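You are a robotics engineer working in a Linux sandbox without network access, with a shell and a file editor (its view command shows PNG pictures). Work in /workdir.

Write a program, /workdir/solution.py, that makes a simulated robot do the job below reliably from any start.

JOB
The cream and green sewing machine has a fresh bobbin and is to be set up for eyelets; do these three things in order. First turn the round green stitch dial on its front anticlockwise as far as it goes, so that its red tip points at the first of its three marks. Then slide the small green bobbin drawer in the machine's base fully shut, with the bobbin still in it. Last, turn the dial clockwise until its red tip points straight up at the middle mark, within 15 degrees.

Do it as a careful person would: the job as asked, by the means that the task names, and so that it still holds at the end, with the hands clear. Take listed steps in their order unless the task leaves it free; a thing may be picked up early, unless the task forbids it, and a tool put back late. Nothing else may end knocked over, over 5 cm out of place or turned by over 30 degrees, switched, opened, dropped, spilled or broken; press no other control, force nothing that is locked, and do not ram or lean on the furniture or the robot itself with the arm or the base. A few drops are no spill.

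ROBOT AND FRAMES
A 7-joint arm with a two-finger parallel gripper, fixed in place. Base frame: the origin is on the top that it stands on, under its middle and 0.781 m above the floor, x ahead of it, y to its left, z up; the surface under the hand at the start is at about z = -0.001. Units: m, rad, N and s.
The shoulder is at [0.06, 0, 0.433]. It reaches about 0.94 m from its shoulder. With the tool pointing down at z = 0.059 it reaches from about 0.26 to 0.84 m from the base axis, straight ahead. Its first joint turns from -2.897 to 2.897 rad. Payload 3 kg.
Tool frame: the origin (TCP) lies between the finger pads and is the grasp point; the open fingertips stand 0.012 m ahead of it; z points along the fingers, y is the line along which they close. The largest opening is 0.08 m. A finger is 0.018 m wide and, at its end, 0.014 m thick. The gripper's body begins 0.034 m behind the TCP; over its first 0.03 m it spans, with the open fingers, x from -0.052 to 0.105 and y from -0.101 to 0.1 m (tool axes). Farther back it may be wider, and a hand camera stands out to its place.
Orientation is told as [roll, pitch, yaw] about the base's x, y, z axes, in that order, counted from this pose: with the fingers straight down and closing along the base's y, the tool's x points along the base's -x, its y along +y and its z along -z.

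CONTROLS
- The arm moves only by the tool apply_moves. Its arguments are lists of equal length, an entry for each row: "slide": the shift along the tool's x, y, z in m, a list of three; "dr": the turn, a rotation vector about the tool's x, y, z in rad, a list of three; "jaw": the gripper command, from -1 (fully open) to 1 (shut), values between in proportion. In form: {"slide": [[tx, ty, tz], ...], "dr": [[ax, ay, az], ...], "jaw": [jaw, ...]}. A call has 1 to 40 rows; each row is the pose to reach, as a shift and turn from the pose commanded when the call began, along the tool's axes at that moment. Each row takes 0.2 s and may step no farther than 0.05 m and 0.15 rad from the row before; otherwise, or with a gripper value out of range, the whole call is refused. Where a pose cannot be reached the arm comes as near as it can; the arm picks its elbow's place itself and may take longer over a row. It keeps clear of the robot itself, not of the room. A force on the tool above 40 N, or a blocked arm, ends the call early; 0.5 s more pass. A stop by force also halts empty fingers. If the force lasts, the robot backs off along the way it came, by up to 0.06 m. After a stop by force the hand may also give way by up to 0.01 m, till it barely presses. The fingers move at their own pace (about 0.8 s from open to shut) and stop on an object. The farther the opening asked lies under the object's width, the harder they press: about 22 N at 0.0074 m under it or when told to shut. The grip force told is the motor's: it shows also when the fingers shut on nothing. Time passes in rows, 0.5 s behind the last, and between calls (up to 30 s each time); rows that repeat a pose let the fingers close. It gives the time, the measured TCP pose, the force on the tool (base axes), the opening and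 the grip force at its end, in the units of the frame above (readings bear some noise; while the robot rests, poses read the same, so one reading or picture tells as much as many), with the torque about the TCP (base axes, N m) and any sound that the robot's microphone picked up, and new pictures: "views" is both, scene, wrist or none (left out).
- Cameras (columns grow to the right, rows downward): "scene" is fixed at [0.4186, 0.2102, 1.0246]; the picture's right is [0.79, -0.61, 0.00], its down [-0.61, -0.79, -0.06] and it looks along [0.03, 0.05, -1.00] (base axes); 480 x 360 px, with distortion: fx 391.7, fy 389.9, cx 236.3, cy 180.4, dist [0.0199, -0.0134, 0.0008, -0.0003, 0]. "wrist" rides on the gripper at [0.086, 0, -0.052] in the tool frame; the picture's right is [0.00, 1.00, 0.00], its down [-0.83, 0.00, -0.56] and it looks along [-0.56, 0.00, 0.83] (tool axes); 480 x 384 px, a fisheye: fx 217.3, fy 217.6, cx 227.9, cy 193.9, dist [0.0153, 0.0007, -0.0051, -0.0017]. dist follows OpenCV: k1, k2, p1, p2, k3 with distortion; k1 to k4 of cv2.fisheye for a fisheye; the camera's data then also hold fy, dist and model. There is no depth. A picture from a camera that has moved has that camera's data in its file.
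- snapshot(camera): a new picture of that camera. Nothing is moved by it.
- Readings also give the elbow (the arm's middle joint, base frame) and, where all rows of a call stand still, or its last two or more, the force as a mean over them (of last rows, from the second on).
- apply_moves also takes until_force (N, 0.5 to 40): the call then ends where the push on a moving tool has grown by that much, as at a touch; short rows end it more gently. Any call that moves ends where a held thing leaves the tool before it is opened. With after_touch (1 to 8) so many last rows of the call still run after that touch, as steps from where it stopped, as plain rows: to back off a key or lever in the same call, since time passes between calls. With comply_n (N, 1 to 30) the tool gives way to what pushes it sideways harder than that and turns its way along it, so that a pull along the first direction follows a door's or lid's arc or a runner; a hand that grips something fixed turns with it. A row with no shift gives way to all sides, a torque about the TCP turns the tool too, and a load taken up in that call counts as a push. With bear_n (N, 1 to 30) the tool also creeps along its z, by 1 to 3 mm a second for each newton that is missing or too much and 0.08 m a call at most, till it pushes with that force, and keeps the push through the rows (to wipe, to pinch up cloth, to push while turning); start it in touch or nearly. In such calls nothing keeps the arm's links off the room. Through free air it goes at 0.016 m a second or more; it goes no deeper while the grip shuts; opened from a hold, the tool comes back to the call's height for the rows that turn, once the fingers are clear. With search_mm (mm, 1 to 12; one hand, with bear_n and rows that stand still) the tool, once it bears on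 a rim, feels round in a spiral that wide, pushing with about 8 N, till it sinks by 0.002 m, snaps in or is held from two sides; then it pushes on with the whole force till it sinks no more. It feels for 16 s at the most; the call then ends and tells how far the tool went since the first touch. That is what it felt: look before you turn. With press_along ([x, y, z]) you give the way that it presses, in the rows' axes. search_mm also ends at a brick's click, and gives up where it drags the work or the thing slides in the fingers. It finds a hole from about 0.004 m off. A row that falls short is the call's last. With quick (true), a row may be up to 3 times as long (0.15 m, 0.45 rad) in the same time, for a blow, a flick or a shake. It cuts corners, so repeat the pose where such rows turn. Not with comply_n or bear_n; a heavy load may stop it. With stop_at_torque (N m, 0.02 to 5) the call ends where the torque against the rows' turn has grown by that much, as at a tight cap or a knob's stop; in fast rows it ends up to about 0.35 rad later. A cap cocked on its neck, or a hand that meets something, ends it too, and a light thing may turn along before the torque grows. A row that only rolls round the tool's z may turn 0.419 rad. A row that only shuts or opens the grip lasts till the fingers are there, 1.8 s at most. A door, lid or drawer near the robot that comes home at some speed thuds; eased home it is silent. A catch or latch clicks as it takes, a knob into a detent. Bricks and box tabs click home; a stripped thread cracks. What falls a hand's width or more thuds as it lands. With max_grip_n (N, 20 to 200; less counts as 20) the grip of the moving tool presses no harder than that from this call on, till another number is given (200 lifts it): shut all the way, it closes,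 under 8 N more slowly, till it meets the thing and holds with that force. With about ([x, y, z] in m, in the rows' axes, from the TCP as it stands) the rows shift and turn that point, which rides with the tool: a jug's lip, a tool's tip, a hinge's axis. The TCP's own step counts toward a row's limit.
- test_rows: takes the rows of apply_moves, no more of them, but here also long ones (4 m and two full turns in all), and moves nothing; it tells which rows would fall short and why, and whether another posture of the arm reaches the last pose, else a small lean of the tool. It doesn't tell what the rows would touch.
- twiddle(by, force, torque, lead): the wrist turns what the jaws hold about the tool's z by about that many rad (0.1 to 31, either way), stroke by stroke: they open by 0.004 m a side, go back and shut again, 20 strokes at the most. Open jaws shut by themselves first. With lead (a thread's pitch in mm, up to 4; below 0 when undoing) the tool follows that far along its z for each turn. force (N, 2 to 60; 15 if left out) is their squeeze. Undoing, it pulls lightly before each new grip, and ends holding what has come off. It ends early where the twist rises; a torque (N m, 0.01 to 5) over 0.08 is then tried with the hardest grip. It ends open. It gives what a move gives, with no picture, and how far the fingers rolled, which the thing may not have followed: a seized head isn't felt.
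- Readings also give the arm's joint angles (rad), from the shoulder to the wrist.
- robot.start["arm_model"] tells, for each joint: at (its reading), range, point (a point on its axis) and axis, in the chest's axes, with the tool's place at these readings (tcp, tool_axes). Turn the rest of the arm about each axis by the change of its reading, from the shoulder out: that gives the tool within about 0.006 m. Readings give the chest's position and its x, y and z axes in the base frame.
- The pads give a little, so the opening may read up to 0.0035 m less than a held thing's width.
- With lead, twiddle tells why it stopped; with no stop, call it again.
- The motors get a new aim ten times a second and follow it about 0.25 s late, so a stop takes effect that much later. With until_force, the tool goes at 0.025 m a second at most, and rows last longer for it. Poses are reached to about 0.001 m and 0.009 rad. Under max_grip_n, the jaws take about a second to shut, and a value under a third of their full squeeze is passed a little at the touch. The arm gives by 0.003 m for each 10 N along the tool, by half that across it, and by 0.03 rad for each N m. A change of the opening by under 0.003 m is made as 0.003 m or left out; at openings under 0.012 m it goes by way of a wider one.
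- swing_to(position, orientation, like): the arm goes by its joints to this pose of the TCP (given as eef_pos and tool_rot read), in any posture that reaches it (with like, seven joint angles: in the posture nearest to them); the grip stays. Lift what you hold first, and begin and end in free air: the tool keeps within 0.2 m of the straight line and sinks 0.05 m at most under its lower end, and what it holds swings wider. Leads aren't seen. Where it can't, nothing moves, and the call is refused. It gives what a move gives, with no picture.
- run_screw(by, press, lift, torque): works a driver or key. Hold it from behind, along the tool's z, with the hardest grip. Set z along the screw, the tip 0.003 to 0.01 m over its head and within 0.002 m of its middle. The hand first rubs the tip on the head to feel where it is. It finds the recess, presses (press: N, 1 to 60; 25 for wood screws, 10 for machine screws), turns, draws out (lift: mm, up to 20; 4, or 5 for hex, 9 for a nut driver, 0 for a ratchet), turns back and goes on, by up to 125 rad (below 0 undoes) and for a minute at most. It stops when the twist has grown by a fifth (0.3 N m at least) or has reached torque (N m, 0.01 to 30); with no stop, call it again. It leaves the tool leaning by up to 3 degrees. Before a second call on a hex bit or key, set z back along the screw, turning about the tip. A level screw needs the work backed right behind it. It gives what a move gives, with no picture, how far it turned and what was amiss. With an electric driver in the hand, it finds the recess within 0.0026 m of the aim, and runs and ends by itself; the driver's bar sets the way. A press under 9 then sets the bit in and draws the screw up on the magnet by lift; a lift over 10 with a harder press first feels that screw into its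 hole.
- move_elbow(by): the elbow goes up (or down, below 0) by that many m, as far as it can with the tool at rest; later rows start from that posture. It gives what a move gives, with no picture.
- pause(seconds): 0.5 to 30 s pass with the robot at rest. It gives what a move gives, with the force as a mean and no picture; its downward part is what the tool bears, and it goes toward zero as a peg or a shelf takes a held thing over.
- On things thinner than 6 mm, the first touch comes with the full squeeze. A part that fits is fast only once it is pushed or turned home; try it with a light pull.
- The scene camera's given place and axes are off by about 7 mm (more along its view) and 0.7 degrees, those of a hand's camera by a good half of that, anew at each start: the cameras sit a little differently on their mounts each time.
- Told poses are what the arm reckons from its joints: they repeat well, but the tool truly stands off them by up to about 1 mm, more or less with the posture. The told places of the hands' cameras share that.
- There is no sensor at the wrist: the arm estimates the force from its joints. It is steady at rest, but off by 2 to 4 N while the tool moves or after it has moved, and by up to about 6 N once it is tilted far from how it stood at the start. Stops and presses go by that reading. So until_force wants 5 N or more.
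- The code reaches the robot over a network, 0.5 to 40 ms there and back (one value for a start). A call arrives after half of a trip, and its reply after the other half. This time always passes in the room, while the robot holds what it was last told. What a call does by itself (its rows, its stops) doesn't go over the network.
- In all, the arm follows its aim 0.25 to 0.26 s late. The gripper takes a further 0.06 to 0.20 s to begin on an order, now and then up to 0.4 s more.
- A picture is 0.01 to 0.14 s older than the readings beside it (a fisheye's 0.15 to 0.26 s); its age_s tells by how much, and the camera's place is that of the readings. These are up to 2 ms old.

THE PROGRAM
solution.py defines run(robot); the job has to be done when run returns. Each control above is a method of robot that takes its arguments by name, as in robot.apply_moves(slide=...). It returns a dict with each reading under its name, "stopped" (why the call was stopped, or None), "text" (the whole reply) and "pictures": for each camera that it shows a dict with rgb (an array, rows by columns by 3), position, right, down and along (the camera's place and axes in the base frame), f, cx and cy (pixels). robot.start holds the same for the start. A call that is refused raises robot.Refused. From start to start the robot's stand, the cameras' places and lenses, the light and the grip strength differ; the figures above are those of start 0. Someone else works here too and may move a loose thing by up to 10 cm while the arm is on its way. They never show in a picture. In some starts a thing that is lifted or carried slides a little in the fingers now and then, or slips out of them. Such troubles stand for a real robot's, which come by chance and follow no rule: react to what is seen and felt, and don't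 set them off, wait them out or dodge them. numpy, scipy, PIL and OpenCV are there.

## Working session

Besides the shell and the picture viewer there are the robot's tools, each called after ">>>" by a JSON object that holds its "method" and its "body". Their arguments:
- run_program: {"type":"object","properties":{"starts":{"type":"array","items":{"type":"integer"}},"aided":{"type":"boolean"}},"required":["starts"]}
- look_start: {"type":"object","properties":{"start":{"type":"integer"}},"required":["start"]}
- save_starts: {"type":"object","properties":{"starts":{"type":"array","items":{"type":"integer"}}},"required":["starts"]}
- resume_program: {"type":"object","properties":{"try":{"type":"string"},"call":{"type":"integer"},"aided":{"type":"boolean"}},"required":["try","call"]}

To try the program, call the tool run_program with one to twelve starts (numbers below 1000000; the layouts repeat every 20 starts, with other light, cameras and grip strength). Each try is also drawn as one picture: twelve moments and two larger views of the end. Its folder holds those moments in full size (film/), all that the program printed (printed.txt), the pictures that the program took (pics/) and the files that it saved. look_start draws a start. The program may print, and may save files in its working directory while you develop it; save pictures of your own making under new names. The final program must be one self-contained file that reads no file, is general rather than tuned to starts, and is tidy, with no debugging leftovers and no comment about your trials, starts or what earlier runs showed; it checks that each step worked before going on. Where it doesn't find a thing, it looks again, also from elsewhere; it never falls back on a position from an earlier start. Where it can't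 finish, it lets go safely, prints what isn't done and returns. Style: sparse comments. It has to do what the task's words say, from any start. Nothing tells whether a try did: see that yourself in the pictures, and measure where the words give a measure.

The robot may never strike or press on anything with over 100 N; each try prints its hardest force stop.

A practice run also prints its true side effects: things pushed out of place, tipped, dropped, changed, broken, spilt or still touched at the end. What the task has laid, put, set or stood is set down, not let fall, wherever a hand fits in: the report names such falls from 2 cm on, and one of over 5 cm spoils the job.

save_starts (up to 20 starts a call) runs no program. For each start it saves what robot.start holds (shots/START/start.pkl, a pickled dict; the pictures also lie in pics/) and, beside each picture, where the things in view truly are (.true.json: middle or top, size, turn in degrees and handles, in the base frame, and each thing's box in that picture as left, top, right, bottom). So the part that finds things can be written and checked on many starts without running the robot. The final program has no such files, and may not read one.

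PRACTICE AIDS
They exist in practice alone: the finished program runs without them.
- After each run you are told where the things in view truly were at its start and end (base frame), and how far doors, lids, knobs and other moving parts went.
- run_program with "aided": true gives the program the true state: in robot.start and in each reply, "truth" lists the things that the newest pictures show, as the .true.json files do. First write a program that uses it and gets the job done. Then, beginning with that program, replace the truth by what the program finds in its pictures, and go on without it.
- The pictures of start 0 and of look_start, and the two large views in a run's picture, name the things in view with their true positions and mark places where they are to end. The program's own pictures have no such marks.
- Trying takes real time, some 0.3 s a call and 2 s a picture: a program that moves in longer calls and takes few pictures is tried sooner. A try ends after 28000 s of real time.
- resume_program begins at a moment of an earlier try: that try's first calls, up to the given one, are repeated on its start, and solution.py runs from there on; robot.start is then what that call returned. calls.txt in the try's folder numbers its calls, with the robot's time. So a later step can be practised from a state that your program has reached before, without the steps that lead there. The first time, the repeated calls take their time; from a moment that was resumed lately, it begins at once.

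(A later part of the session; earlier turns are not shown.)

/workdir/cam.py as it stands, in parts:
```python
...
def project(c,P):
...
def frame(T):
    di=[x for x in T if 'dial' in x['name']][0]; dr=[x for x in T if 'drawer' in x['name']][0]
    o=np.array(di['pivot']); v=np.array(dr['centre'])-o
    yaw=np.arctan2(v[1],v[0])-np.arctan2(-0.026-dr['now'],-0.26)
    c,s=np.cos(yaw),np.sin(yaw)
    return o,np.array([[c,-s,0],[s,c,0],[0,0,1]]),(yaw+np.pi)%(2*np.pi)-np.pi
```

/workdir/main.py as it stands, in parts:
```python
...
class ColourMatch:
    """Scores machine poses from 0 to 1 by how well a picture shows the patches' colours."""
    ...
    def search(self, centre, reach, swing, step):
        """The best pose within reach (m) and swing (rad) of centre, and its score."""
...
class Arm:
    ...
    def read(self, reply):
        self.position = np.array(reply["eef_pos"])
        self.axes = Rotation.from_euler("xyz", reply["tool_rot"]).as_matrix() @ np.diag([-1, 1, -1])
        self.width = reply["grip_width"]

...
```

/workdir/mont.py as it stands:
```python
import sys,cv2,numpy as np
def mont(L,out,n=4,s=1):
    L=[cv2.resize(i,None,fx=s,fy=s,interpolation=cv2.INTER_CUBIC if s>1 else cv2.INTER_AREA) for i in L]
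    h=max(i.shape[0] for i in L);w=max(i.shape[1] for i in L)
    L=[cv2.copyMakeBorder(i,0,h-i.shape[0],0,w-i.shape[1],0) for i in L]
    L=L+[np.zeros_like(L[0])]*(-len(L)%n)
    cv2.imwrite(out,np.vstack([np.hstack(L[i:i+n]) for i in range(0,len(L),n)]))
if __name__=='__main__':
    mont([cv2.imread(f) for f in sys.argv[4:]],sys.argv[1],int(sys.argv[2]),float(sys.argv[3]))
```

```bash
cd /workdir && cat cam.py && ls shots/0 shots/0/pics && cat > t4.py <<'EOF'
import sys, pickle, json, glob, time
import numpy as np
from multiprocessing import Pool
import main as m
from cam import frame
def one(s):
    st=pickle.load(open(f'shots/{s}/start.pkl','rb'))
    T=json.load(open(glob.glob(f'shots/{s}/pics/*scene*.true.json')[0]))
    try:
        o,M,yaw=frame(T)
    except Exception as e:
        return s,'no truth',str(e)
    t=time.time()
    cm=m.ColourMatch(st['pictures']['scene'],m.TOP_PATCHES)
    pose,score=cm.search(np.array([0.2,0,m.DIAL_HEIGHT,0,1]),0.81,np.pi,0.03)
    dt=time.time()-t
    e=1e3*M.T@(pose[:3]-o); ey=np.degrees((pose[3]-yaw+np.pi)%(2*np.pi)-np.pi)
    import itertools
    g=np.array([0.2,0,m.DIAL_HEIGHT,0,1])+np.array(list(itertools.product(np.arange(-.81,.82,.02),np.arange(-.81,.82,.02),[0],np.arange(-np.pi,np.pi,.12),[0])))
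    far=(np.linalg.norm(g[:,:2]-o[:2],axis=1)>0.1)|(abs((g[:,3]-yaw+np.pi)%(2*np.pi)-np.pi)>0.5)
    sc=cm.score(g[far]).max()
    return s,round(score,2),e.round(0),round(ey,1),'false',round(sc,2),round(dt,1)
if __name__=='__main__':
    ss=list(range(int(sys.argv[1]),int(sys.argv[2])))
    with Pool(4) as p:
        for r in p.imap(one,ss): print(*r)
EOF
nproc; python t4.py 0 40
```

```text
import numpy as np, cv2
def project(c,P):
    q=(np.asarray(P)-c['position'])@np.array([c['right'],c['down'],c['along']]).T
    k=c['dist']; 
    if c['model']=='fisheye':
        r=np.hypot(q[...,0],q[...,1])+1e-12; t=np.arctan2(r,q[...,2]); t2=t*t
        g=t*(1+t2*(k[0]+t2*(k[1]+t2*(k[2]+t2*k[3]))))/r; x=q[...,0]*g;y=q[...,1]*g
    else:
        a=q[...,0]/q[...,2];b=q[...,1]/q[...,2];r2=a*a+b*b;g=1+r2*(k[0]+r2*(k[1]+r2*k[4]))
        x=a*g+2*k[2]*a*b+k[3]*(r2+2*a*a);y=b*g+k[2]*(r2+2*b*b)+2*k[3]*a*b
    return np.stack([c['f']*x+c['cx'],c['fy']*y+c['cy']],-1)
def frame(T):
    di=[x for x in T if 'dial' in x['name']][0]; dr=[x for x in T if 'drawer' in x['name']][0]
    o=np.array(di['pivot']); v=np.array(dr['centre'])-o
    yaw=np.arctan2(v[1],v[0])-np.arctan2(-0.026-dr['now'],-0.26)
    c,s=np.cos(yaw),np.sin(yaw)
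    return o,np.array([[c,-s,0],[s,c,0],[0,0,1]]),(yaw+np.pi)%(2*np.pi)-np.pi
shots/0:
pics
start.pkl

shots/0/pics:
000_scene.json
000_scene.png
000_scene.true.json
000_wrist.json
000_wrist.png
000_wrist.true.json
2
0 no truth string indices must be integers, not 'str'
1 no truth string indices must be integers, not 'str'
2 no truth string indices must be integers, not 'str'
3 no truth string indices must be integers, not 'str'
4 no truth string indices must be integers, not 'str'
5 no truth string indices must be integers, not 'str'
6 no truth string indices must be integers, not 'str'
7 no truth string indices must be integers, not 'str'
8 no truth string indices must be integers, not 'str'
9 no truth string indices must be integers, not 'str'
10 no truth string indices must be integers, not 'str'
11 no truth string indices must be integers, not 'str'
12 no truth string indices must be integers, not 'str'
13 no truth string indices must be integers, not 'str'
14 no truth string indices must be integers, not 'str'
15 no truth string indices must be integers, not 'str'
16 no truth string indices must be integers, not 'str'
17 no truth string indices must be integers, not 'str'
18 no truth string indices must be integers, not 'str'
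19 no truth string indices must be integers, not 'str'
20 no truth string indices must be integers, not 'str'
21 no truth string indices must be integers, not 'str'
22 no truth string indices must be integers, not 'str'
23 no truth string indices must be integers, not 'str'
24 no truth string indices must be integers, not 'str'
25 no truth string indices must be integers, not 'str'
26 no truth string indices must be integers, not 'str'
27 no truth string indices must be integers, not 'str'
28 no truth string indices must be integers, not 'str'
29 no truth string indices must be integers, not 'str'
30 no truth string indices must be integers, not 'str'
31 no truth string indices must be integers, not 'str'
32 no truth string indices must be integers, not 'str'
33 no truth string indices must be integers, not 'str'
34 no truth string indices must be integers, not 'str'
35 no truth string indices must be integers, not 'str'
36 no truth string indices must be integers, not 'str'
37 no truth string indices must be integers, not 'str'
38 no truth string indices must be integers, not 'str'
39 no truth string indices must be integers, not 'str'
```

```bash
cd /workdir && cat t1.py | head -30; head -c 600 shots/0/pics/000_scene.true.json
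```

```text
import pickle,json,sys,time,glob
from cam import frame
from vis import *
np.set_printoptions(precision=3,suppress=True,linewidth=200)
for s in sorted(int(x[6:]) for x in glob.glob('shots/*')):
    if s<int(sys.argv[1]): continue
    o,M,yaw=frame(json.load(open(f'shots/{s}/pics/000_scene.true.json'))['things'])
    c=pickle.load(open(f'shots/{s}/start.pkl','rb'))['pictures']['scene']
    m=ColourMatch(c,TOP_PATCHES); t=time.time()
    p,sc=m.search(np.array([0.2,0,DIAL_HEIGHT,0,1]),0.81,np.pi,0.03); t=time.time()-t
    tp=np.r_[o,yaw,1]
    uv=np.clip(np.rint(project(c,to_base(tp,m.points))).astype(int),0,[479,359]); ch=m.chroma[uv[:,1],uv[:,0]].reshape(-1,25,2); md=np.median(ch,1)
    print(s,M.T@(p[:3]-o),round(np.degrees((p[3]-yaw+np.pi)%(2*np.pi)-np.pi),1),round(sc,2),round(t,1),'cream',md[0],'bed',md[2]-md[0],'green',md[3]-md[0],'wood',md[5]-md[0])
{"time_s": 0.0, "things": [{"name": "sewing machine stitch dial", "centre": [0.533, 0.156, 0.199], "handles": [[0.529, 0.16, 0.199]], "moves": "turns", "axis": [0.67, -0.74, 0.0], "pivot": [0.538, 0.15, 0.199], "now": 160.0, "shut_open": [0.0, 160.0], "box": [291, 180, 303, 198]}, {"name": "bobbin case drawer", "centre": [0.675, 0.386, 0.033], "handles": [[0.656, 0.408, 0.035]], "moves": "slides", "axis": [-0.67, 0.74, 0.0], "now": 0.0581, "shut_open": [0.0, 0.06], "box": [263, 71, 298, 98]}, {"name": "thread spool", "centre": [0.602, -0.292, 0.38], "size": [0.032, 0.03, 0.046], "yaw": 119.0, 
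```

```bash
cd /workdir && sed -i "s/o,M,yaw=frame(T)/o,M,yaw=frame(T['things'])/; s/Pool(4)/Pool(2)/; s/.82,.02/.82,.03/g; s/np.pi,.12/np.pi,.18/" t4.py && timeout 570 python t4.py 0 40
```

```text
0 0.94 [-8. -5. -3.] -0.7 false 0.6 3.6
1 0.88 [ 7. -6. -1.] -0.1 false 0.6 3.7
2 0.91 [ 2. -1. -1.] -0.0 false 0.59 3.6
3 0.95 [-1. -6.  1.] -0.1 false 0.59 3.6
4 0.77 [-0. -9.  2.] 1.3 false 0.6 3.5
5 0.85 [ -2. -10.  -1.] 0.5 false 0.62 3.6
6 0.81 [ 6.  4. -1.] 1.4 false 0.59 3.6
7 0.96 [ -6. -17.   1.] -1.9 false 0.64 3.7
8 0.87 [  8. -13.   5.] 0.5 false 0.64 3.7
9 0.84 [-10.  10.  -3.] 1.0 false 0.64 3.7
10 0.96 [ -2. -17.   5.] -1.3 false 0.67 3.6
11 0.93 [  4. -30.  -2.] -1.0 false 0.67 3.7
12 0.94 [-6.  6.  4.] -1.2 false 0.58 3.6
13 0.9 [-10. -20.   0.] -1.8 false 0.63 3.8
14 0.85 [-12. -14.   1.] -1.7 false 0.67 3.6
15 0.92 [ 2. -4.  5.] -0.3 false 0.59 3.6
16 0.96 [  4. -22.  -3.] -1.4 false 0.61 3.7
17 0.74 [-3. -4.  1.] 1.6 false 0.58 3.7
18 0.93 [  4. -21.   1.] -2.5 false 0.64 3.7
19 0.88 [15.  1. -4.] 1.3 false 0.61 3.8
20 0.95 [-13.  -4.  -3.] -0.7 false 0.62 3.6
21 0.94 [-8. -3. -1.] -0.1 false 0.63 3.7
22 0.91 [ 10. -17.  -1.] 0.5 false 0.63 3.6
23 0.91 [19. -2.  1.] -0.1 false 0.58 3.8
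24 0.91 [-1. -2.  2.] 1.3 false 0.63 3.6
25 0.91 [-6. -8. -1.] -0.0 false 0.59 3.7
26 0.9 [ 5. -9. -1.] 1.0 false 0.59 3.6
27 0.88 [ 2. -0.  1.] 0.2 false 0.61 3.8
28 0.88 [-7.  2.  5.] -0.0 false 0.62 3.8
29 0.97 [ -6. -13.  -3.] -0.5 false 0.62 3.8
30 0.93 [8. 4. 5.] 1.3 false 0.61 3.7
31 0.93 [-2. -1. -2.] 0.5 false 0.58 3.7
32 0.9 [  4. -18.   4.] -0.7 false 0.6 3.5
33 0.82 [-11. -19.   0.] 0.8 false 0.58 3.6
34 0.89 [-6. -1.  1.] -0.1 false 0.62 3.8
35 0.93 [ -2. -15.   5.] -1.9 false 0.65 3.7
36 0.91 [ 4. -1. -3.] 1.2 false 0.6 3.7
37 0.91 [ -5. -21.   1.] -2.2 false 0.62 3.6
38 0.94 [ 1. -3.  1.] -3.0 false 0.62 3.7
39 0.81 [ 1. -4. -4.] -1.3 false 0.59 3.7
```

```bash
cd /workdir && python mont.py m_low.png 2 1.5 shots/4/pics/000_scene.png shots/17/pics/000_scene.png shots/6/pics/000_scene.png shots/39/pics/000_scene.png
```

```text
(no output)
```

View /workdir/m_low.png

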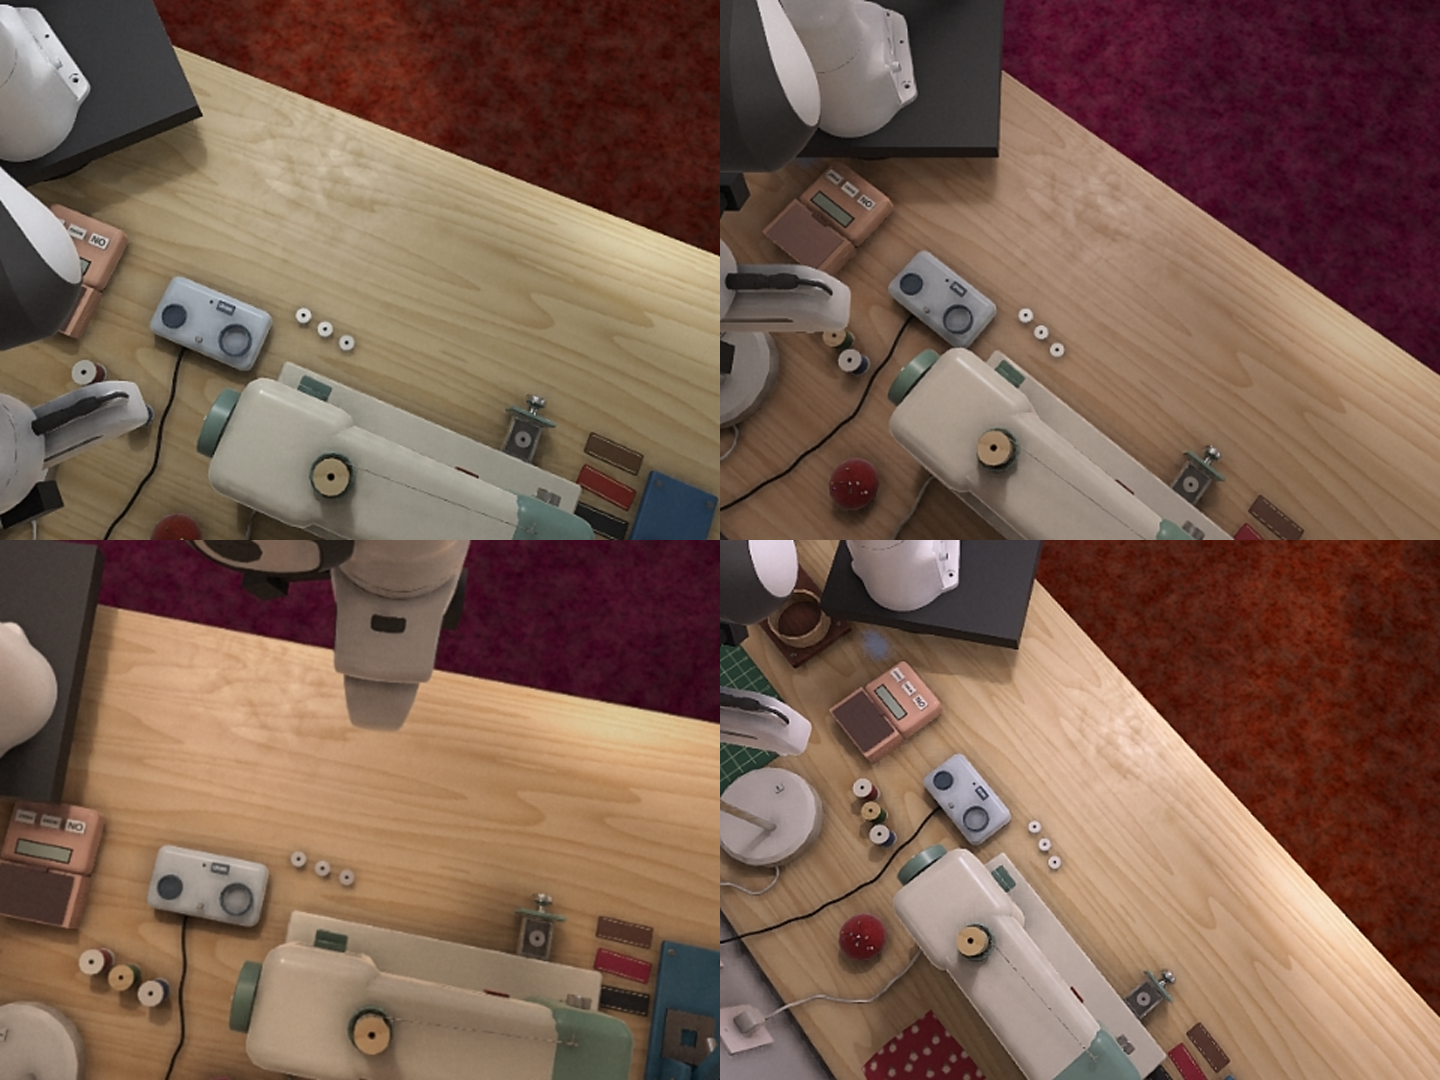

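>>> {"method": "save_starts", "body": {"starts": [40,41,42,43,44,45,46,47,48,49,50,51,52,53,54,55,56,57,58,59]}}

```text
shots/40: start.pkl, pics/000_scene.true.json, pics/000_wrist.true.json
shots/41: start.pkl, pics/000_scene.true.json, pics/000_wrist.true.json
shots/42: start.pkl, pics/000_scene.true.json, pics/000_wrist.true.json
shots/43: start.pkl, pics/000_scene.true.json, pics/000_wrist.true.json
shots/44: start.pkl, pics/000_scene.true.json, pics/000_wrist.true.json
shots/45: start.pkl, pics/000_scene.true.json, pics/000_wrist.true.json
shots/46: start.pkl, pics/000_scene.true.json, pics/000_wrist.true.json
shots/47: start.pkl, pics/000_scene.true.json, pics/000_wrist.true.json
shots/48: start.pkl, pics/000_scene.true.json, pics/000_wrist.true.json
shots/49: start.pkl, pics/000_scene.true.json, pics/000_wrist.true.json
shots/50: start.pkl, pics/000_scene.true.json, pics/000_wrist.true.json
shots/51: start.pkl, pics/000_scene.true.json, pics/000_wrist.true.json
shots/52: start.pkl, pics/000_scene.true.json, pics/000_wrist.true.json
shots/53: start.pkl, pics/000_scene.true.json, pics/000_wrist.true.json
shots/54: start.pkl, pics/000_scene.true.json, pics/000_wrist.true.json
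shots/55: start.pkl, pics/000_scene.true.json, pics/000_wrist.true.json
shots/56: start.pkl, pics/000_scene.true.json, pics/000_wrist.true.json
shots/57: start.pkl, pics/000_scene.true.json, pics/000_wrist.true.json
shots/58: start.pkl, pics/000_scene.true.json, pics/000_wrist.true.json
shots/59: start.pkl, pics/000_scene.true.json, pics/000_wrist.true.json
```

>>> {"method": "save_starts", "body": {"starts": [60,61,62,63,64,65,66,67,68,69,70,71,72,73,74,75,76,77,78,79]}}

```text
shots/60: start.pkl, pics/000_scene.true.json, pics/000_wrist.true.json
shots/61: start.pkl, pics/000_scene.true.json, pics/000_wrist.true.json
shots/62: start.pkl, pics/000_scene.true.json, pics/000_wrist.true.json
shots/63: start.pkl, pics/000_scene.true.json, pics/000_wrist.true.json
shots/64: start.pkl, pics/000_scene.true.json, pics/000_wrist.true.json
shots/65: start.pkl, pics/000_scene.true.json, pics/000_wrist.true.json
shots/66: start.pkl, pics/000_scene.true.json, pics/000_wrist.true.json
shots/67: start.pkl, pics/000_scene.true.json, pics/000_wrist.true.json
shots/68: start.pkl, pics/000_scene.true.json, pics/000_wrist.true.json
shots/69: start.pkl, pics/000_scene.true.json, pics/000_wrist.true.json
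shots/70: start.pkl, pics/000_scene.true.json, pics/000_wrist.true.json
shots/71: start.pkl, pics/000_scene.true.json, pics/000_wrist.true.json
shots/72: start.pkl, pics/000_scene.true.json, pics/000_wrist.true.json
shots/73: start.pkl, pics/000_scene.true.json, pics/000_wrist.true.json
shots/74: start.pkl, pics/000_scene.true.json, pics/000_wrist.true.json
shots/75: start.pkl, pics/000_scene.true.json, pics/000_wrist.true.json
shots/76: start.pkl, pics/000_scene.true.json, pics/000_wrist.true.json
shots/77: start.pkl, pics/000_scene.true.json, pics/000_wrist.true.json
shots/78: start.pkl, pics/000_scene.true.json, pics/000_wrist.true.json
shots/79: start.pkl, pics/000_scene.true.json, pics/000_wrist.true.json
```

>>> {"method": "save_starts", "body": {"starts": [80,81,82,83,84,85,86,87,88,89,90,91,92,93,94,95,96,97,98,99]}}

```text
shots/80: start.pkl, pics/000_scene.true.json, pics/000_wrist.true.json
shots/81: start.pkl, pics/000_scene.true.json, pics/000_wrist.true.json
shots/82: start.pkl, pics/000_scene.true.json, pics/000_wrist.true.json
shots/83: start.pkl, pics/000_scene.true.json, pics/000_wrist.true.json
shots/84: start.pkl, pics/000_scene.true.json, pics/000_wrist.true.json
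shots/85: start.pkl, pics/000_scene.true.json, pics/000_wrist.true.json
shots/86: start.pkl, pics/000_scene.true.json, pics/000_wrist.true.json
shots/87: start.pkl, pics/000_scene.true.json, pics/000_wrist.true.json
shots/88: start.pkl, pics/000_scene.true.json, pics/000_wrist.true.json
shots/89: start.pkl, pics/000_scene.true.json, pics/000_wrist.true.json
shots/90: start.pkl, pics/000_scene.true.json, pics/000_wrist.true.json
shots/91: start.pkl, pics/000_scene.true.json, pics/000_wrist.true.json
shots/92: start.pkl, pics/000_scene.true.json, pics/000_wrist.true.json
shots/93: start.pkl, pics/000_scene.true.json, pics/000_wrist.true.json
shots/94: start.pkl, pics/000_scene.true.json, pics/000_wrist.true.json
shots/95: start.pkl, pics/000_scene.true.json, pics/000_wrist.true.json
shots/96: start.pkl, pics/000_scene.true.json, pics/000_wrist.true.json
shots/97: start.pkl, pics/000_scene.true.json, pics/000_wrist.true.json
shots/98: start.pkl, pics/000_scene.true.json, pics/000_wrist.true.json
shots/99: start.pkl, pics/000_scene.true.json, pics/000_wrist.true.json
```

```bash
cd /workdir && timeout 570 python t4.py 40 100 | tee t4_40.txt | sort -k2 -n | head -24; awk '{print}' t4_40.txt | wc -l
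```

```text
61 0.61 [ 407. -327.   -1.] -94.0 false 0.59 3.8
63 0.69 [ 1. -2.  1.] 0.9 false 0.55 3.7
77 0.71 [-16.  -1.   1.] 0.9 false 0.56 3.7
90 0.75 [ -2. -10.   5.] 1.3 false 0.58 3.6
45 0.79 [-9. -5. -1.] -0.5 false 0.57 3.7
91 0.81 [-3. -6. -2.] 0.0 false 0.59 3.8
81 0.82 [  5. -16.  -1.] 1.4 false 0.58 3.8
43 0.85 [-6. -8.  1.] -1.2 false 0.62 3.6
76 0.86 [ 12. -19.  -3.] -0.9 false 0.64 3.7
88 0.86 [8. 5. 5.] -1.0 false 0.69 3.5
64 0.87 [ -7. -33.   2.] -0.8 false 0.59 3.8
98 0.87 [  1. -12.   1.] -0.4 false 0.61 3.5
73 0.89 [-9. -6.  0.] 0.8 false 0.59 3.8
78 0.89 [  1. -13.   1.] 1.6 false 0.59 3.5
94 0.89 [ 9. -2.  1.] -0.1 false 0.58 3.6
95 0.89 [ -3. -16.   5.] -1.4 false 0.59 3.7
48 0.9 [  8. -21.   5.] -0.5 false 0.64 3.7
50 0.9 [  7. -16.   5.] -1.3 false 0.65 3.8
52 0.9 [-7. -5.  4.] -1.2 false 0.63 3.6
57 0.9 [-1. 11.  1.] 0.9 false 0.6 4.1
66 0.9 [14. -4. -1.] -1.2 false 0.64 3.7
68 0.9 [ 5. -5.  5.] 1.0 false 0.59 3.6
69 0.9 [-16.   6.  -3.] -2.0 false 0.62 3.9
89 0.9 [14. -3. -3.] 0.1 false 0.59 3.7
60
```

```bash
cd /workdir && python mont.py m_low.png 3 1 shots/61/pics/000_scene.png shots/63/pics/000_scene.png shots/77/pics/000_scene.png shots/61/pics/000_wrist.png shots/63/pics/000_wrist.png shots/77/pics/000_wrist.png; python - <<'EOF'
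import re
for l in open('/workdir/t4_40.txt'):
    v=[float(x) for x in re.findall(r'-?\d+\.?\d*',l)]
    if abs(v[2])>20 or abs(v[3])>25 or abs(v[5])>3: print(l,end='')
EOF
```

```text
61 0.61 [ 407. -327.   -1.] -94.0 false 0.59 3.8
64 0.87 [ -7. -33.   2.] -0.8 false 0.59 3.8
67 0.94 [ -5. -28.   1.] 0.7 false 0.6 3.8
74 0.93 [  0. -30.   1.] -3.2 false 0.65 3.5
```

View /workdir/m_low.png

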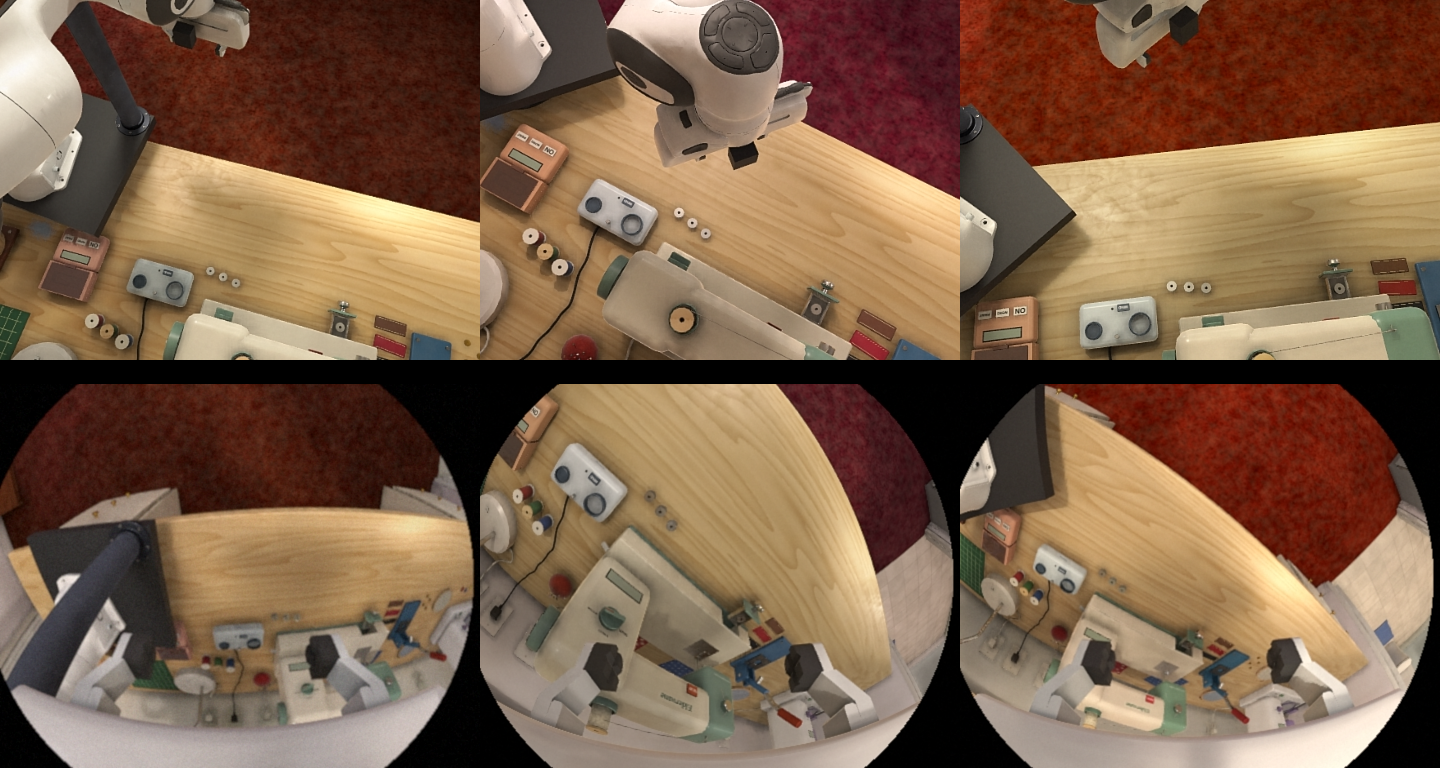

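```bash
cd /workdir && python - <<'EOF'
import pickle,json,numpy as np
from cam import *
np.set_printoptions(precision=3,suppress=True,linewidth=200)
for s in range(100):
    st=pickle.load(open(f'shots/{s}/start.pkl','rb'))
    o,M,yaw=frame(json.load(open(f'shots/{s}/pics/000_scene.true.json'))['things'])
    c=st['pictures']['scene']
    if s%20 in (1,6,17,3) or s<20: print(s,'hand',np.array(st['eef_pos']),np.array(st['tool_rot']),'dial',o,round(np.degrees(yaw)),'cam',np.array(c['position']),'camM',M.T@(c['position']-o),'handM',M.T@(st['eef_pos']-o),'baseM',(M.T@-o)[:2])
st=pickle.load(open(f'shots/61/start.pkl','rb')); c=st['pictures']['scene']
def ray(c,u,v,z):
    d=np.array(c['along'])+np.array(c['right'])*(u-c['cx'])/c['f']+np.array(c['down'])*(v-c['cy'])/c['fy']
    p=np.array(c['position']); return p+d*(z-p[2])/d[2]
print('pole foot',ray(c,133,124,0), 'corner',ray(c,153,114,0),ray(c,103,235,0))
print(st.keys()); print(st['text'][:1500])
EOF
python mont.py m_low.png 3 1 shots/1/pics/000_scene.png shots/21/pics/000_scene.png shots/41/pics/000_scene.png shots/81/pics/000_scene.png shots/1/pics/000_wrist.png shots/21/pics/000_wrist.png shots/41/pics/000_wrist.png shots/81/pics/000_wrist.png shots/61/pics/000_wrist.png
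```

```text
0 hand [ 0.492 -0.135  0.405] [0. 0. 0.] dial [0.538 0.15  0.199] -138 cam [0.419 0.21  1.025] camM [ 0.049 -0.125  0.826] handM [0.224 0.181 0.206] baseM [ 0.5   -0.248]
1 hand [0.351 0.335 0.349] [ 0.     0.    -0.002] dial [0.22  0.573 0.197] -85 cam [0.117 0.527 1.002] camM [ 0.037 -0.107  0.805] handM [0.248 0.11  0.152] baseM [ 0.552 -0.269]
2 hand [ 0.553 -0.029  0.383] [0. 0. 0.] dial [0.573 0.289 0.197] -132 cam [0.365 0.389 0.997] camM [ 0.063 -0.222  0.8  ] handM [0.252 0.196 0.186] baseM [ 0.596 -0.237]
3 hand [0.282 0.483 0.362] [0. 0. 0.] dial [0.577 0.194 0.195] -139 cam [0.51  0.257 1.02 ] camM [ 0.009 -0.092  0.825] handM [ 0.03  -0.412  0.167] baseM [ 0.561 -0.236]
4 hand [ 0.534 -0.017  0.352] [0. 0. 0.] dial [0.573 0.202 0.194] -137 cam [0.641 0.226 1.012] camM [-0.066  0.029  0.818] handM [0.178 0.133 0.158] baseM [ 0.557 -0.244]
5 hand [0.283 0.397 0.332] [0. 0. 0.] dial [0.562 0.253 0.197] -132 cam [0.554 0.288 1.005] camM [-0.021 -0.03   0.808] handM [ 0.08  -0.303  0.135] baseM [ 0.564 -0.248]
6 hand [0.539 0.007 0.434] [0.    0.    0.002] dial [ 0.518 -0.269  0.197] 175 cam [ 0.534 -0.238  1.004] camM [-0.014 -0.032  0.807] handM [ 0.001 -0.277  0.237] baseM [ 0.538 -0.227]
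7 hand [0.203 0.456 0.327] [0. 0. 0.] dial [0.542 0.21  0.195] -131 cam [0.238 0.516 0.997] camM [-0.034 -0.43   0.802] handM [ 0.034 -0.418  0.132] baseM [ 0.512 -0.274]
8 hand [0.373 0.162 0.43 ] [0. 0. 0.] dial [0.6   0.233 0.191] -136 cam [0.747 0.398 0.967] camM [-0.22  -0.015  0.776] handM [ 0.212 -0.107  0.239] baseM [ 0.592 -0.253]
9 hand [0.453 0.277 0.425] [0. 0. 0.] dial [0.612 0.24  0.199] -134 cam [0.518 0.066 0.966] camM [0.19  0.053 0.767] handM [ 0.084 -0.141  0.226] baseM [ 0.598 -0.272]
10 hand [0.142 0.412 0.34 ] [0.    0.    0.002] dial [0.542 0.268 0.191] -129 cam [0.269 0.448 1.013] camM [ 0.034 -0.325  0.822] handM [ 0.141 -0.401  0.149] baseM [ 0.55  -0.251]
11 hand [0.494 0.061 0.409] [0. 0. 0.] dial [0.592 0.25  0.198] -133 cam [0.273 0.257 0.956] camM [ 0.213 -0.238  0.758] handM [0.205 0.058 0.211] baseM [ 0.587 -0.262]
12 hand [0.326 0.326 0.423] [-0.001  0.     0.   ] dial [0.562 0.158 0.192] -135 cam [0.514 0.189 1.   ] camM [ 0.012 -0.056  0.808] handM [ 0.048 -0.286  0.231] baseM [ 0.509 -0.286]
13 hand [0.412 0.263 0.397] [ 0.     0.    -0.002] dial [0.593 0.225 0.196] -134 cam [0.446 0.036 1.321] camM [0.238 0.027 1.125] handM [ 0.099 -0.155  0.201] baseM [ 0.576 -0.266]
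14 hand [0.506 0.195 0.429] [0. 0. 0.] dial [0.515 0.237 0.195] -128 cam [0.378 0.415 0.993] camM [-0.055 -0.217  0.798] handM [0.039 0.019 0.234] baseM [ 0.505 -0.258]
15 hand [ 0.495 -0.034  0.346] [ 0.    -0.002  0.   ] dial [0.56  0.284 0.191] -129 cam [0.518 0.441 1.009] camM [-0.095 -0.132  0.818] handM [0.288 0.15  0.155] baseM [ 0.574 -0.255]
16 hand [ 0.485 -0.01   0.426] [0.    0.    0.002] dial [0.583 0.223 0.199] -135 cam [0.434 0.271 1.012] camM [ 0.071 -0.14   0.813] handM [0.235 0.095 0.227] baseM [ 0.569 -0.257]
17 hand [0.482 0.05  0.426] [0. 0. 0.] dial [0.503 0.246 0.195] -128 cam [0.62  0.331 0.996] camM [-0.14   0.039  0.801] handM [0.166 0.106 0.231] baseM [ 0.506 -0.241]
18 hand [0.557 0.053 0.414] [0. 0. 0.] dial [0.577 0.296 0.195] -129 cam [0.317 0.475 0.964] camM [ 0.025 -0.315  0.769] handM [0.201 0.137 0.219] baseM [ 0.593 -0.262]
19 hand [0.202 0.427 0.332] [0. 0. 0.] dial [0.567 0.288 0.2  ] -130 cam [0.728 0.475 0.963] camM [-0.247  0.005  0.763] handM [ 0.126 -0.369  0.132] baseM [ 0.584 -0.252]
21 hand [0.324 0.239 0.418] [ 0.    -0.002  0.   ] dial [0.22  0.573 0.197] -85 cam [0.247 0.266 1.01 ] camM [0.308 0.    0.812] handM [0.341 0.075 0.221] baseM [ 0.552 -0.269]
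23 hand [0.184 0.422 0.414] [-0.002  0.    -0.002] dial [0.577 0.194 0.195] -139 cam [0.682 0.361 0.99 ] camM [-0.19  -0.056  0.795] handM [ 0.144 -0.431  0.219] baseM [ 0.561 -0.236]
26 hand [0.5   0.043 0.341] [0. 0. 0.] dial [ 0.518 -0.269  0.197] 175 cam [ 0.63  -0.102  1.01 ] camM [-0.099 -0.175  0.813] handM [ 0.042 -0.309  0.144] baseM [ 0.538 -0.227]
37 hand [0.471 0.116 0.339] [0. 0. 0.] dial [0.503 0.246 0.195] -128 cam [0.324 0.544 0.952] camM [-0.123 -0.325  0.757] handM [0.122 0.055 0.144] baseM [ 0.505 -0.242]
41 hand [-0.189  0.512  0.402] [0.    0.    0.001] dial [0.219 0.573 0.197] -85 cam [-0.098  0.615  1.022] camM [-0.069 -0.312  0.825] handM [ 0.026 -0.412  0.205] baseM [ 0.553 -0.266]
43 hand [0.42  0.243 0.349] [0. 0. 0.] dial [0.577 0.194 0.195] -139 cam [0.598 0.189 0.99 ] camM [-0.012  0.018  0.795] handM [ 0.086 -0.14   0.154] baseM [ 0.561 -0.236]
46 hand [0.455 0.169 0.357] [0.    0.    0.002] dial [ 0.518 -0.269  0.197] 175 cam [ 0.469 -0.255  1.003] camM [ 0.05  -0.01   0.806] handM [ 0.098 -0.431  0.16 ] baseM [ 0.538 -0.227]
57 hand [0.525 0.057 0.365] [0. 0. 0.] dial [0.503 0.246 0.195] -128 cam [0.582 0.51  0.975] camM [-0.256 -0.102  0.78 ] handM [0.135 0.134 0.17 ] baseM [ 0.505 -0.242]
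61 hand [-0.236  0.357  0.4  ] [0. 0. 0.] dial [0.22  0.573 0.197] -85 cam [0.224 0.614 1.003] camM [-0.04   0.008  0.806] handM [ 0.176 -0.473  0.203] baseM [ 0.552 -0.269]
63 hand [0.452 0.331 0.349] [0. 0. 0.] dial [0.577 0.194 0.195] -139 cam [0.655 0.231 0.993] camM [-0.083  0.024  0.798] handM [ 0.004 -0.186  0.154] baseM [ 0.561 -0.236]
66 hand [ 0.324 -0.441  0.424] [0. 0. 0.] dial [ 0.518 -0.269  0.197] 175 cam [ 0.842 -0.313  0.966] camM [-0.326  0.018  0.769] handM [0.179 0.187 0.227] baseM [ 0.538 -0.227]
77 hand [0.17  0.48  0.406] [ 0.     0.    -0.002] dial [0.503 0.246 0.195] -128 cam [0.528 0.204 0.986] camM [0.018 0.046 0.791] handM [ 0.023 -0.406  0.211] baseM [ 0.505 -0.242]
81 hand [0.003 0.476 0.341] [ 0.     0.    -0.002] dial [0.22  0.573 0.197] -85 cam [0.144 0.607 1.006] camM [-0.041 -0.073  0.809] handM [ 0.078 -0.225  0.144] baseM [ 0.552 -0.269]
83 hand [0.345 0.341 0.345] [0. 0. 0.] dial [0.577 0.194 0.195] -139 cam [0.288 0.232 0.979] camM [ 0.192 -0.22   0.784] handM [ 0.077 -0.264  0.15 ] baseM [ 0.561 -0.236]
86 hand [0.51  0.076 0.335] [0. 0. 0.] dial [ 0.518 -0.269  0.197] 175 cam [0.677 0.025 0.998] camM [-0.135 -0.306  0.801] handM [ 0.035 -0.344  0.138] baseM [ 0.538 -0.227]
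97 hand [0.392 0.287 0.363] [0. 0. 0.] dial [0.503 0.246 0.195] -128 cam [0.468 0.598 0.951] camM [-0.254 -0.246  0.756] handM [ 0.037 -0.112  0.168] baseM [ 0.506 -0.241]
pole foot [-0.197  0.144  0.   ] corner [-0.248  0.186  0.   ] [0.131 0.209 0.   ]
dict_keys(['stopped', 'text', 't', 'eef_pos', 'tool_rot', 'ft_force', 'moment', 'grip_width', 'grip_force', 'joint angles', 'elbow', 'chest position', 'chest axes', 'pictures', 'arm_model'])
t: 0.0
eef_pos: [-0.2363, 0.3566, 0.3996]
tool_rot: [0.0, 0.0, 0.0]
ft_force: [0.0, 0.0, 0.0]
moment: [0.0, 0.0, 0.0]
grip_width: 0.08
grip_force: 0.1
joint angles: [0.641, 1.056, 1.89, 2.309, -0.986, 1.44, -3.286]
elbow: [0.223, 0.22, 0.6111]
chest position: [0.0001, -0.0, 0.433]
chest axes: [[1.0, -0.0004, 0.0], [0.0004, 1.0, 0.0], [0.0, 0.0, 1.0]]
```

View /workdir/m_low.png

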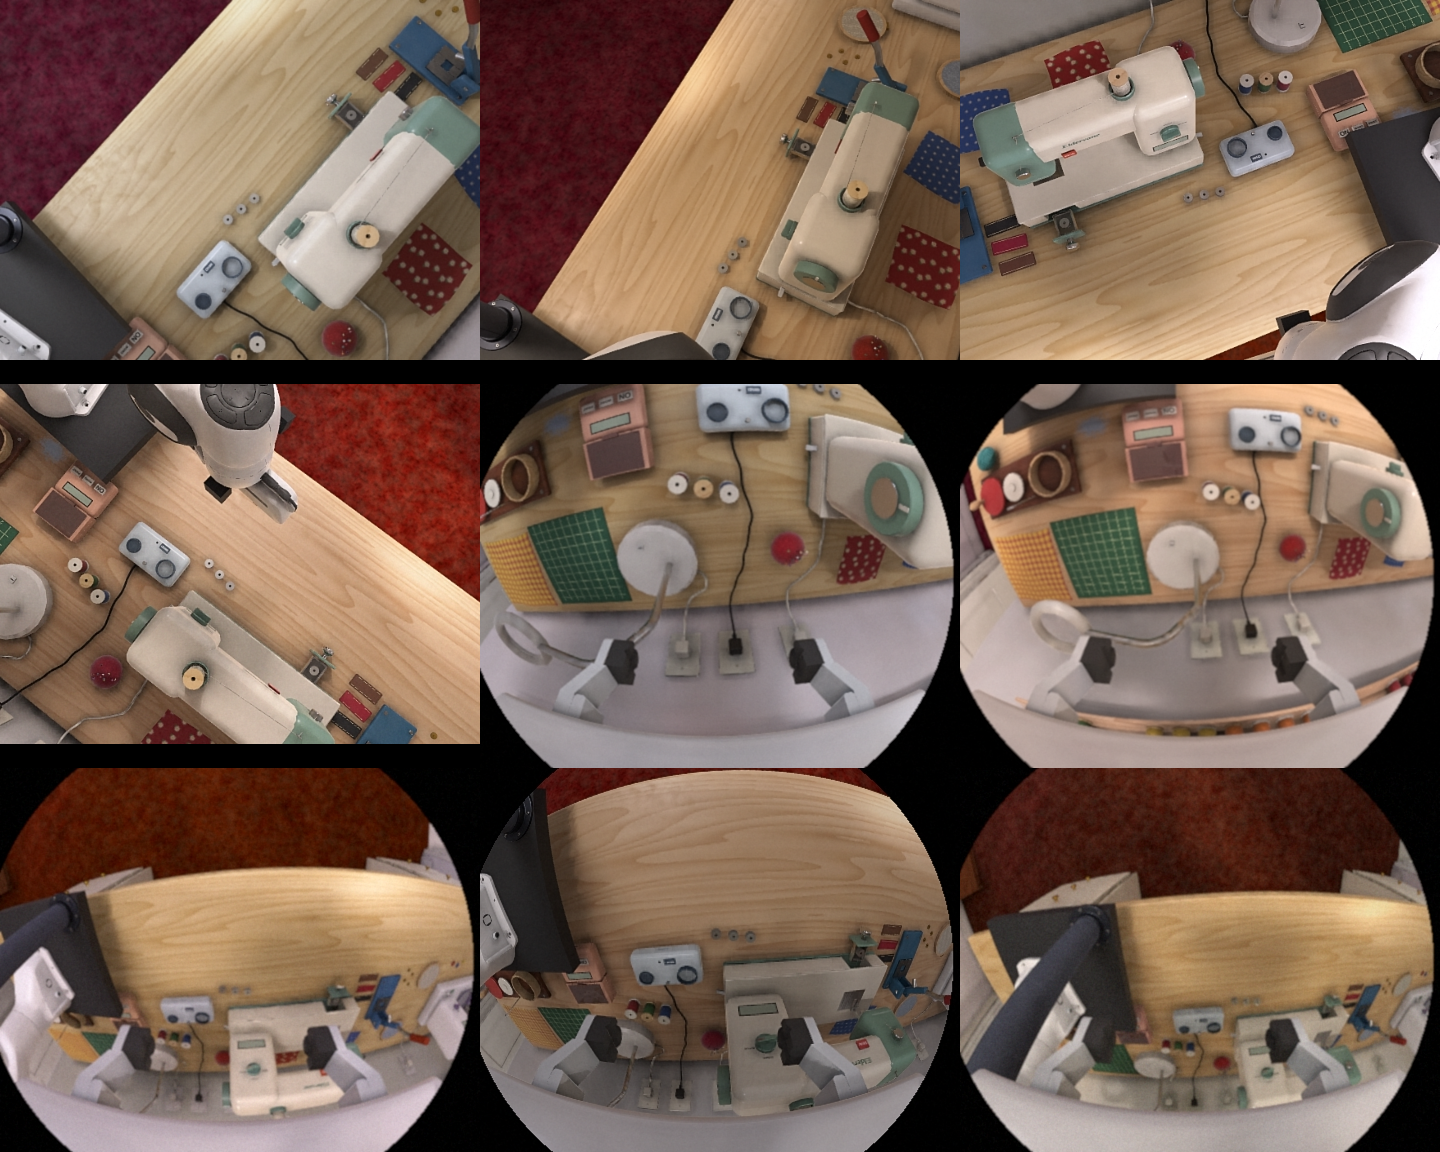

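```bash
cd /workdir && sed "s/st\['pictures'\]\['scene'\]/st['pictures']['wrist']/" t4.py > t5.py && python - <<'EOF'
import re
s=open('/workdir/t5.py').read()
s=s[:s.index('    import itertools')]+"    return s,round(score,2),e.round(0),round(ey,1),'handM',(M.T@(st['eef_pos']-o)).round(2)\n"+s[s.index("if __name__"):]
open('/workdir/t5.py','w').write(s)
EOF
timeout 570 python t5.py 0 100 | sort -k2 -n > t5.txt; python - <<'EOF'
import re
good=[];bad=[]
for l in open('/workdir/t5.txt'):
    v=[float(x) for x in re.findall(r'-?\d+\.?\d*(?:e[+-]\d+)?',l)]
    (bad if abs(v[2])>60 or abs(v[3])>60 or abs(v[5])>15 else good).append((v[1],l))
print('good',[g[0] for g in good])
print('bad',[g[0] for g in bad])
for b in bad[-12:]: print(b[1],end='')
EOF
python - <<'EOF'
import pickle,json,numpy as np,sys
sys.path.insert(0,'/workdir')
from cam import *
from scipy.optimize import least_squares
o,M,yaw=frame(json.load(open(f'/workdir/shots/1/pics/000_scene.true.json'))['things'])
cs=[pickle.load(open(f'/workdir/shots/{s}/start.pkl','rb'))['pictures']['wrist'] for s in (1,21)]
for name,px in (('ring',[(522-480,640-384),(1060-960,624-384)]),('base',[(657-480,561-384),(1183-960,555-384)])):
    r=least_squares(lambda p:np.ravel([project(c,p)-q for c,q in zip(cs,px)]),[.5,.2,.1])
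    print(name,r.x,M.T@(r.x-o),r.fun)
EOF
```

```text
good [0.61, 0.62, 0.63, 0.64, 0.64, 0.65, 0.65, 0.65, 0.66, 0.67, 0.67, 0.67, 0.69, 0.69, 0.69, 0.7, 0.7, 0.7, 0.7, 0.71, 0.71, 0.71, 0.71, 0.71, 0.71, 0.71, 0.72, 0.72, 0.72, 0.73, 0.73, 0.73, 0.73, 0.74, 0.75, 0.75, 0.75, 0.76, 0.76, 0.76, 0.76, 0.76, 0.76, 0.76, 0.77, 0.77, 0.77, 0.78, 0.78, 0.78, 0.79, 0.79, 0.8, 0.8, 0.8, 0.8, 0.8, 0.82, 0.82, 0.82]
bad [0.59, 0.6, 0.6, 0.6, 0.6, 0.61, 0.61, 0.61, 0.61, 0.61, 0.61, 0.62, 0.62, 0.62, 0.62, 0.62, 0.62, 0.62, 0.62, 0.62, 0.62, 0.62, 0.63, 0.64, 0.64, 0.64, 0.64, 0.64, 0.65, 0.65, 0.65, 0.65, 0.66, 0.66, 0.66, 0.66, 0.67, 0.67, 0.68, 0.7]
3 0.65 [-31. -98.   1.] -172.9 handM [ 0.03 -0.41  0.17]
42 0.65 [27. 66. -1.] 43.3 handM [ 0.15 -0.53  0.23]
56 0.65 [125. 307.  -3.] -179.4 handM [0.19 0.05 0.13]
66 0.65 [-519.  166.   -1.] 172.2 handM [0.18 0.19 0.23]
2 0.66 [296. 381.  -1.] 155.2 handM [0.25 0.2  0.19]
46 0.66 [-258. -935.   -1.] 119.0 handM [ 0.1  -0.43  0.16]
61 0.66 [  5. -66.  -1.] -0.6 handM [ 0.18 -0.47  0.2 ]
95 0.66 [ -0. 110.   5.] 49.7 handM [ 0.03 -0.39  0.21]
21 0.67 [-258.  426.   -1.] -5.3 handM [0.34 0.07 0.22]
5 0.67 [56. 42. -1.] 29.9 handM [ 0.08 -0.3   0.14]
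26 0.68 [-409. -217.   -1.] -114.1 handM [ 0.04 -0.31  0.14]
45 0.7 [21.  2. -1.] 15.5 handM [ 0.1  -0.39  0.17]
ring [0.51073259 0.00233227 0.22908096] [0.59384187 0.23987274 0.03208096] [-0.33692938 -1.91025549  0.39592613  1.98217516]
base [0.48474206 0.22848885 0.01252174] [ 0.36628049  0.2336983  -0.18447826] [-0.02632271 -0.24511566  0.025599    0.28011272]
```

```bash
cd /workdir && python - <<'EOF'
import pickle,json,numpy as np
from cam import *
b=[];L=[]
for s in range(100):
    st=pickle.load(open(f'shots/{s}/start.pkl','rb'))
    o,M,yaw=frame(json.load(open(f'shots/{s}/pics/000_scene.true.json'))['things'])
    c=st['pictures']['scene']; p=np.array(c['position']); a=np.array(c['along']); l=p-a*p[2]/a[2]
    mid=o+M@[-0.12,0.05,0]
    f=lambda v:np.degrees(np.arctan2(v[1],v[0]))
    b.append((f(p)-f(mid),f(l)-f(mid))); L.append(np.r_[s,st['joint angles'],M.T@(st['eef_pos']-o)])
b=np.array(b); print(np.percentile(b,[0,5,50,95,100],axis=0)); print(b[[4,17,61,63,77,90]])
L=np.array(L); np.set_printoptions(precision=2,suppress=True,linewidth=200)
print(L[np.argsort(-abs(L[:,3]))[:12]])
print(L[:,8:].min(0),L[:,8:].max(0))
EOF
```

```text
[[-22.52265555  -5.58089601]
 [ -8.98130647  -1.31414885]
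 [ 10.54105636   9.67150896]
 [ 32.58836736  20.54699049]
 [ 43.01347696  35.42248451]]
[[-0.17672923 18.94647965]
 [ 1.51386301 20.68755122]
 [ 0.33345194 35.42248451]
 [ 0.80591174 18.68942907]
 [-5.54755903 34.30104758]
 [ 3.28921955 16.21415355]]
[[61.    0.64  1.06  1.89  2.31 -0.99  1.44 -3.29  0.18 -0.47  0.2 ]
 [81.    0.93 -0.11  0.76  2.42  0.1   0.81  1.61  0.08 -0.22  0.14]
 [20.    0.29 -0.22 -0.6   2.26 -0.14  1.07 -0.22  0.22  0.22  0.24]
 [ 0.    0.   -0.26 -0.29  2.42 -0.09  0.98 -0.23  0.22  0.18  0.21]
 [89.    0.11 -0.63 -0.29  2.74 -0.2   1.02 -0.02  0.37  0.06  0.2 ]
 [27.    0.79 -0.35 -0.28  2.46 -0.11  1.03  0.58  0.07 -0.07  0.23]
 [53.    1.3  -0.26  0.17  2.64  0.06  0.76  1.42  0.21 -0.48  0.13]
 [41.    2.17  0.09 -0.15  2.03  0.02  1.02  2.01  0.03 -0.41  0.2 ]
 [85.    0.07 -0.61 -0.15  2.64 -0.09  1.11 -0.01  0.31  0.08  0.24]
 [42.    1.4  -0.04  0.14  2.13  0.01  1.05  1.54  0.15 -0.53  0.23]
 [32.    0.76 -0.32 -0.12  2.46 -0.04  1.    0.67  0.04 -0.18  0.22]
 [22.    1.34 -0.41  0.12  2.72  0.07  0.83  1.4   0.25 -0.41  0.15]]
[ 0.   -0.53  0.13] [0.37 0.22 0.24]
```

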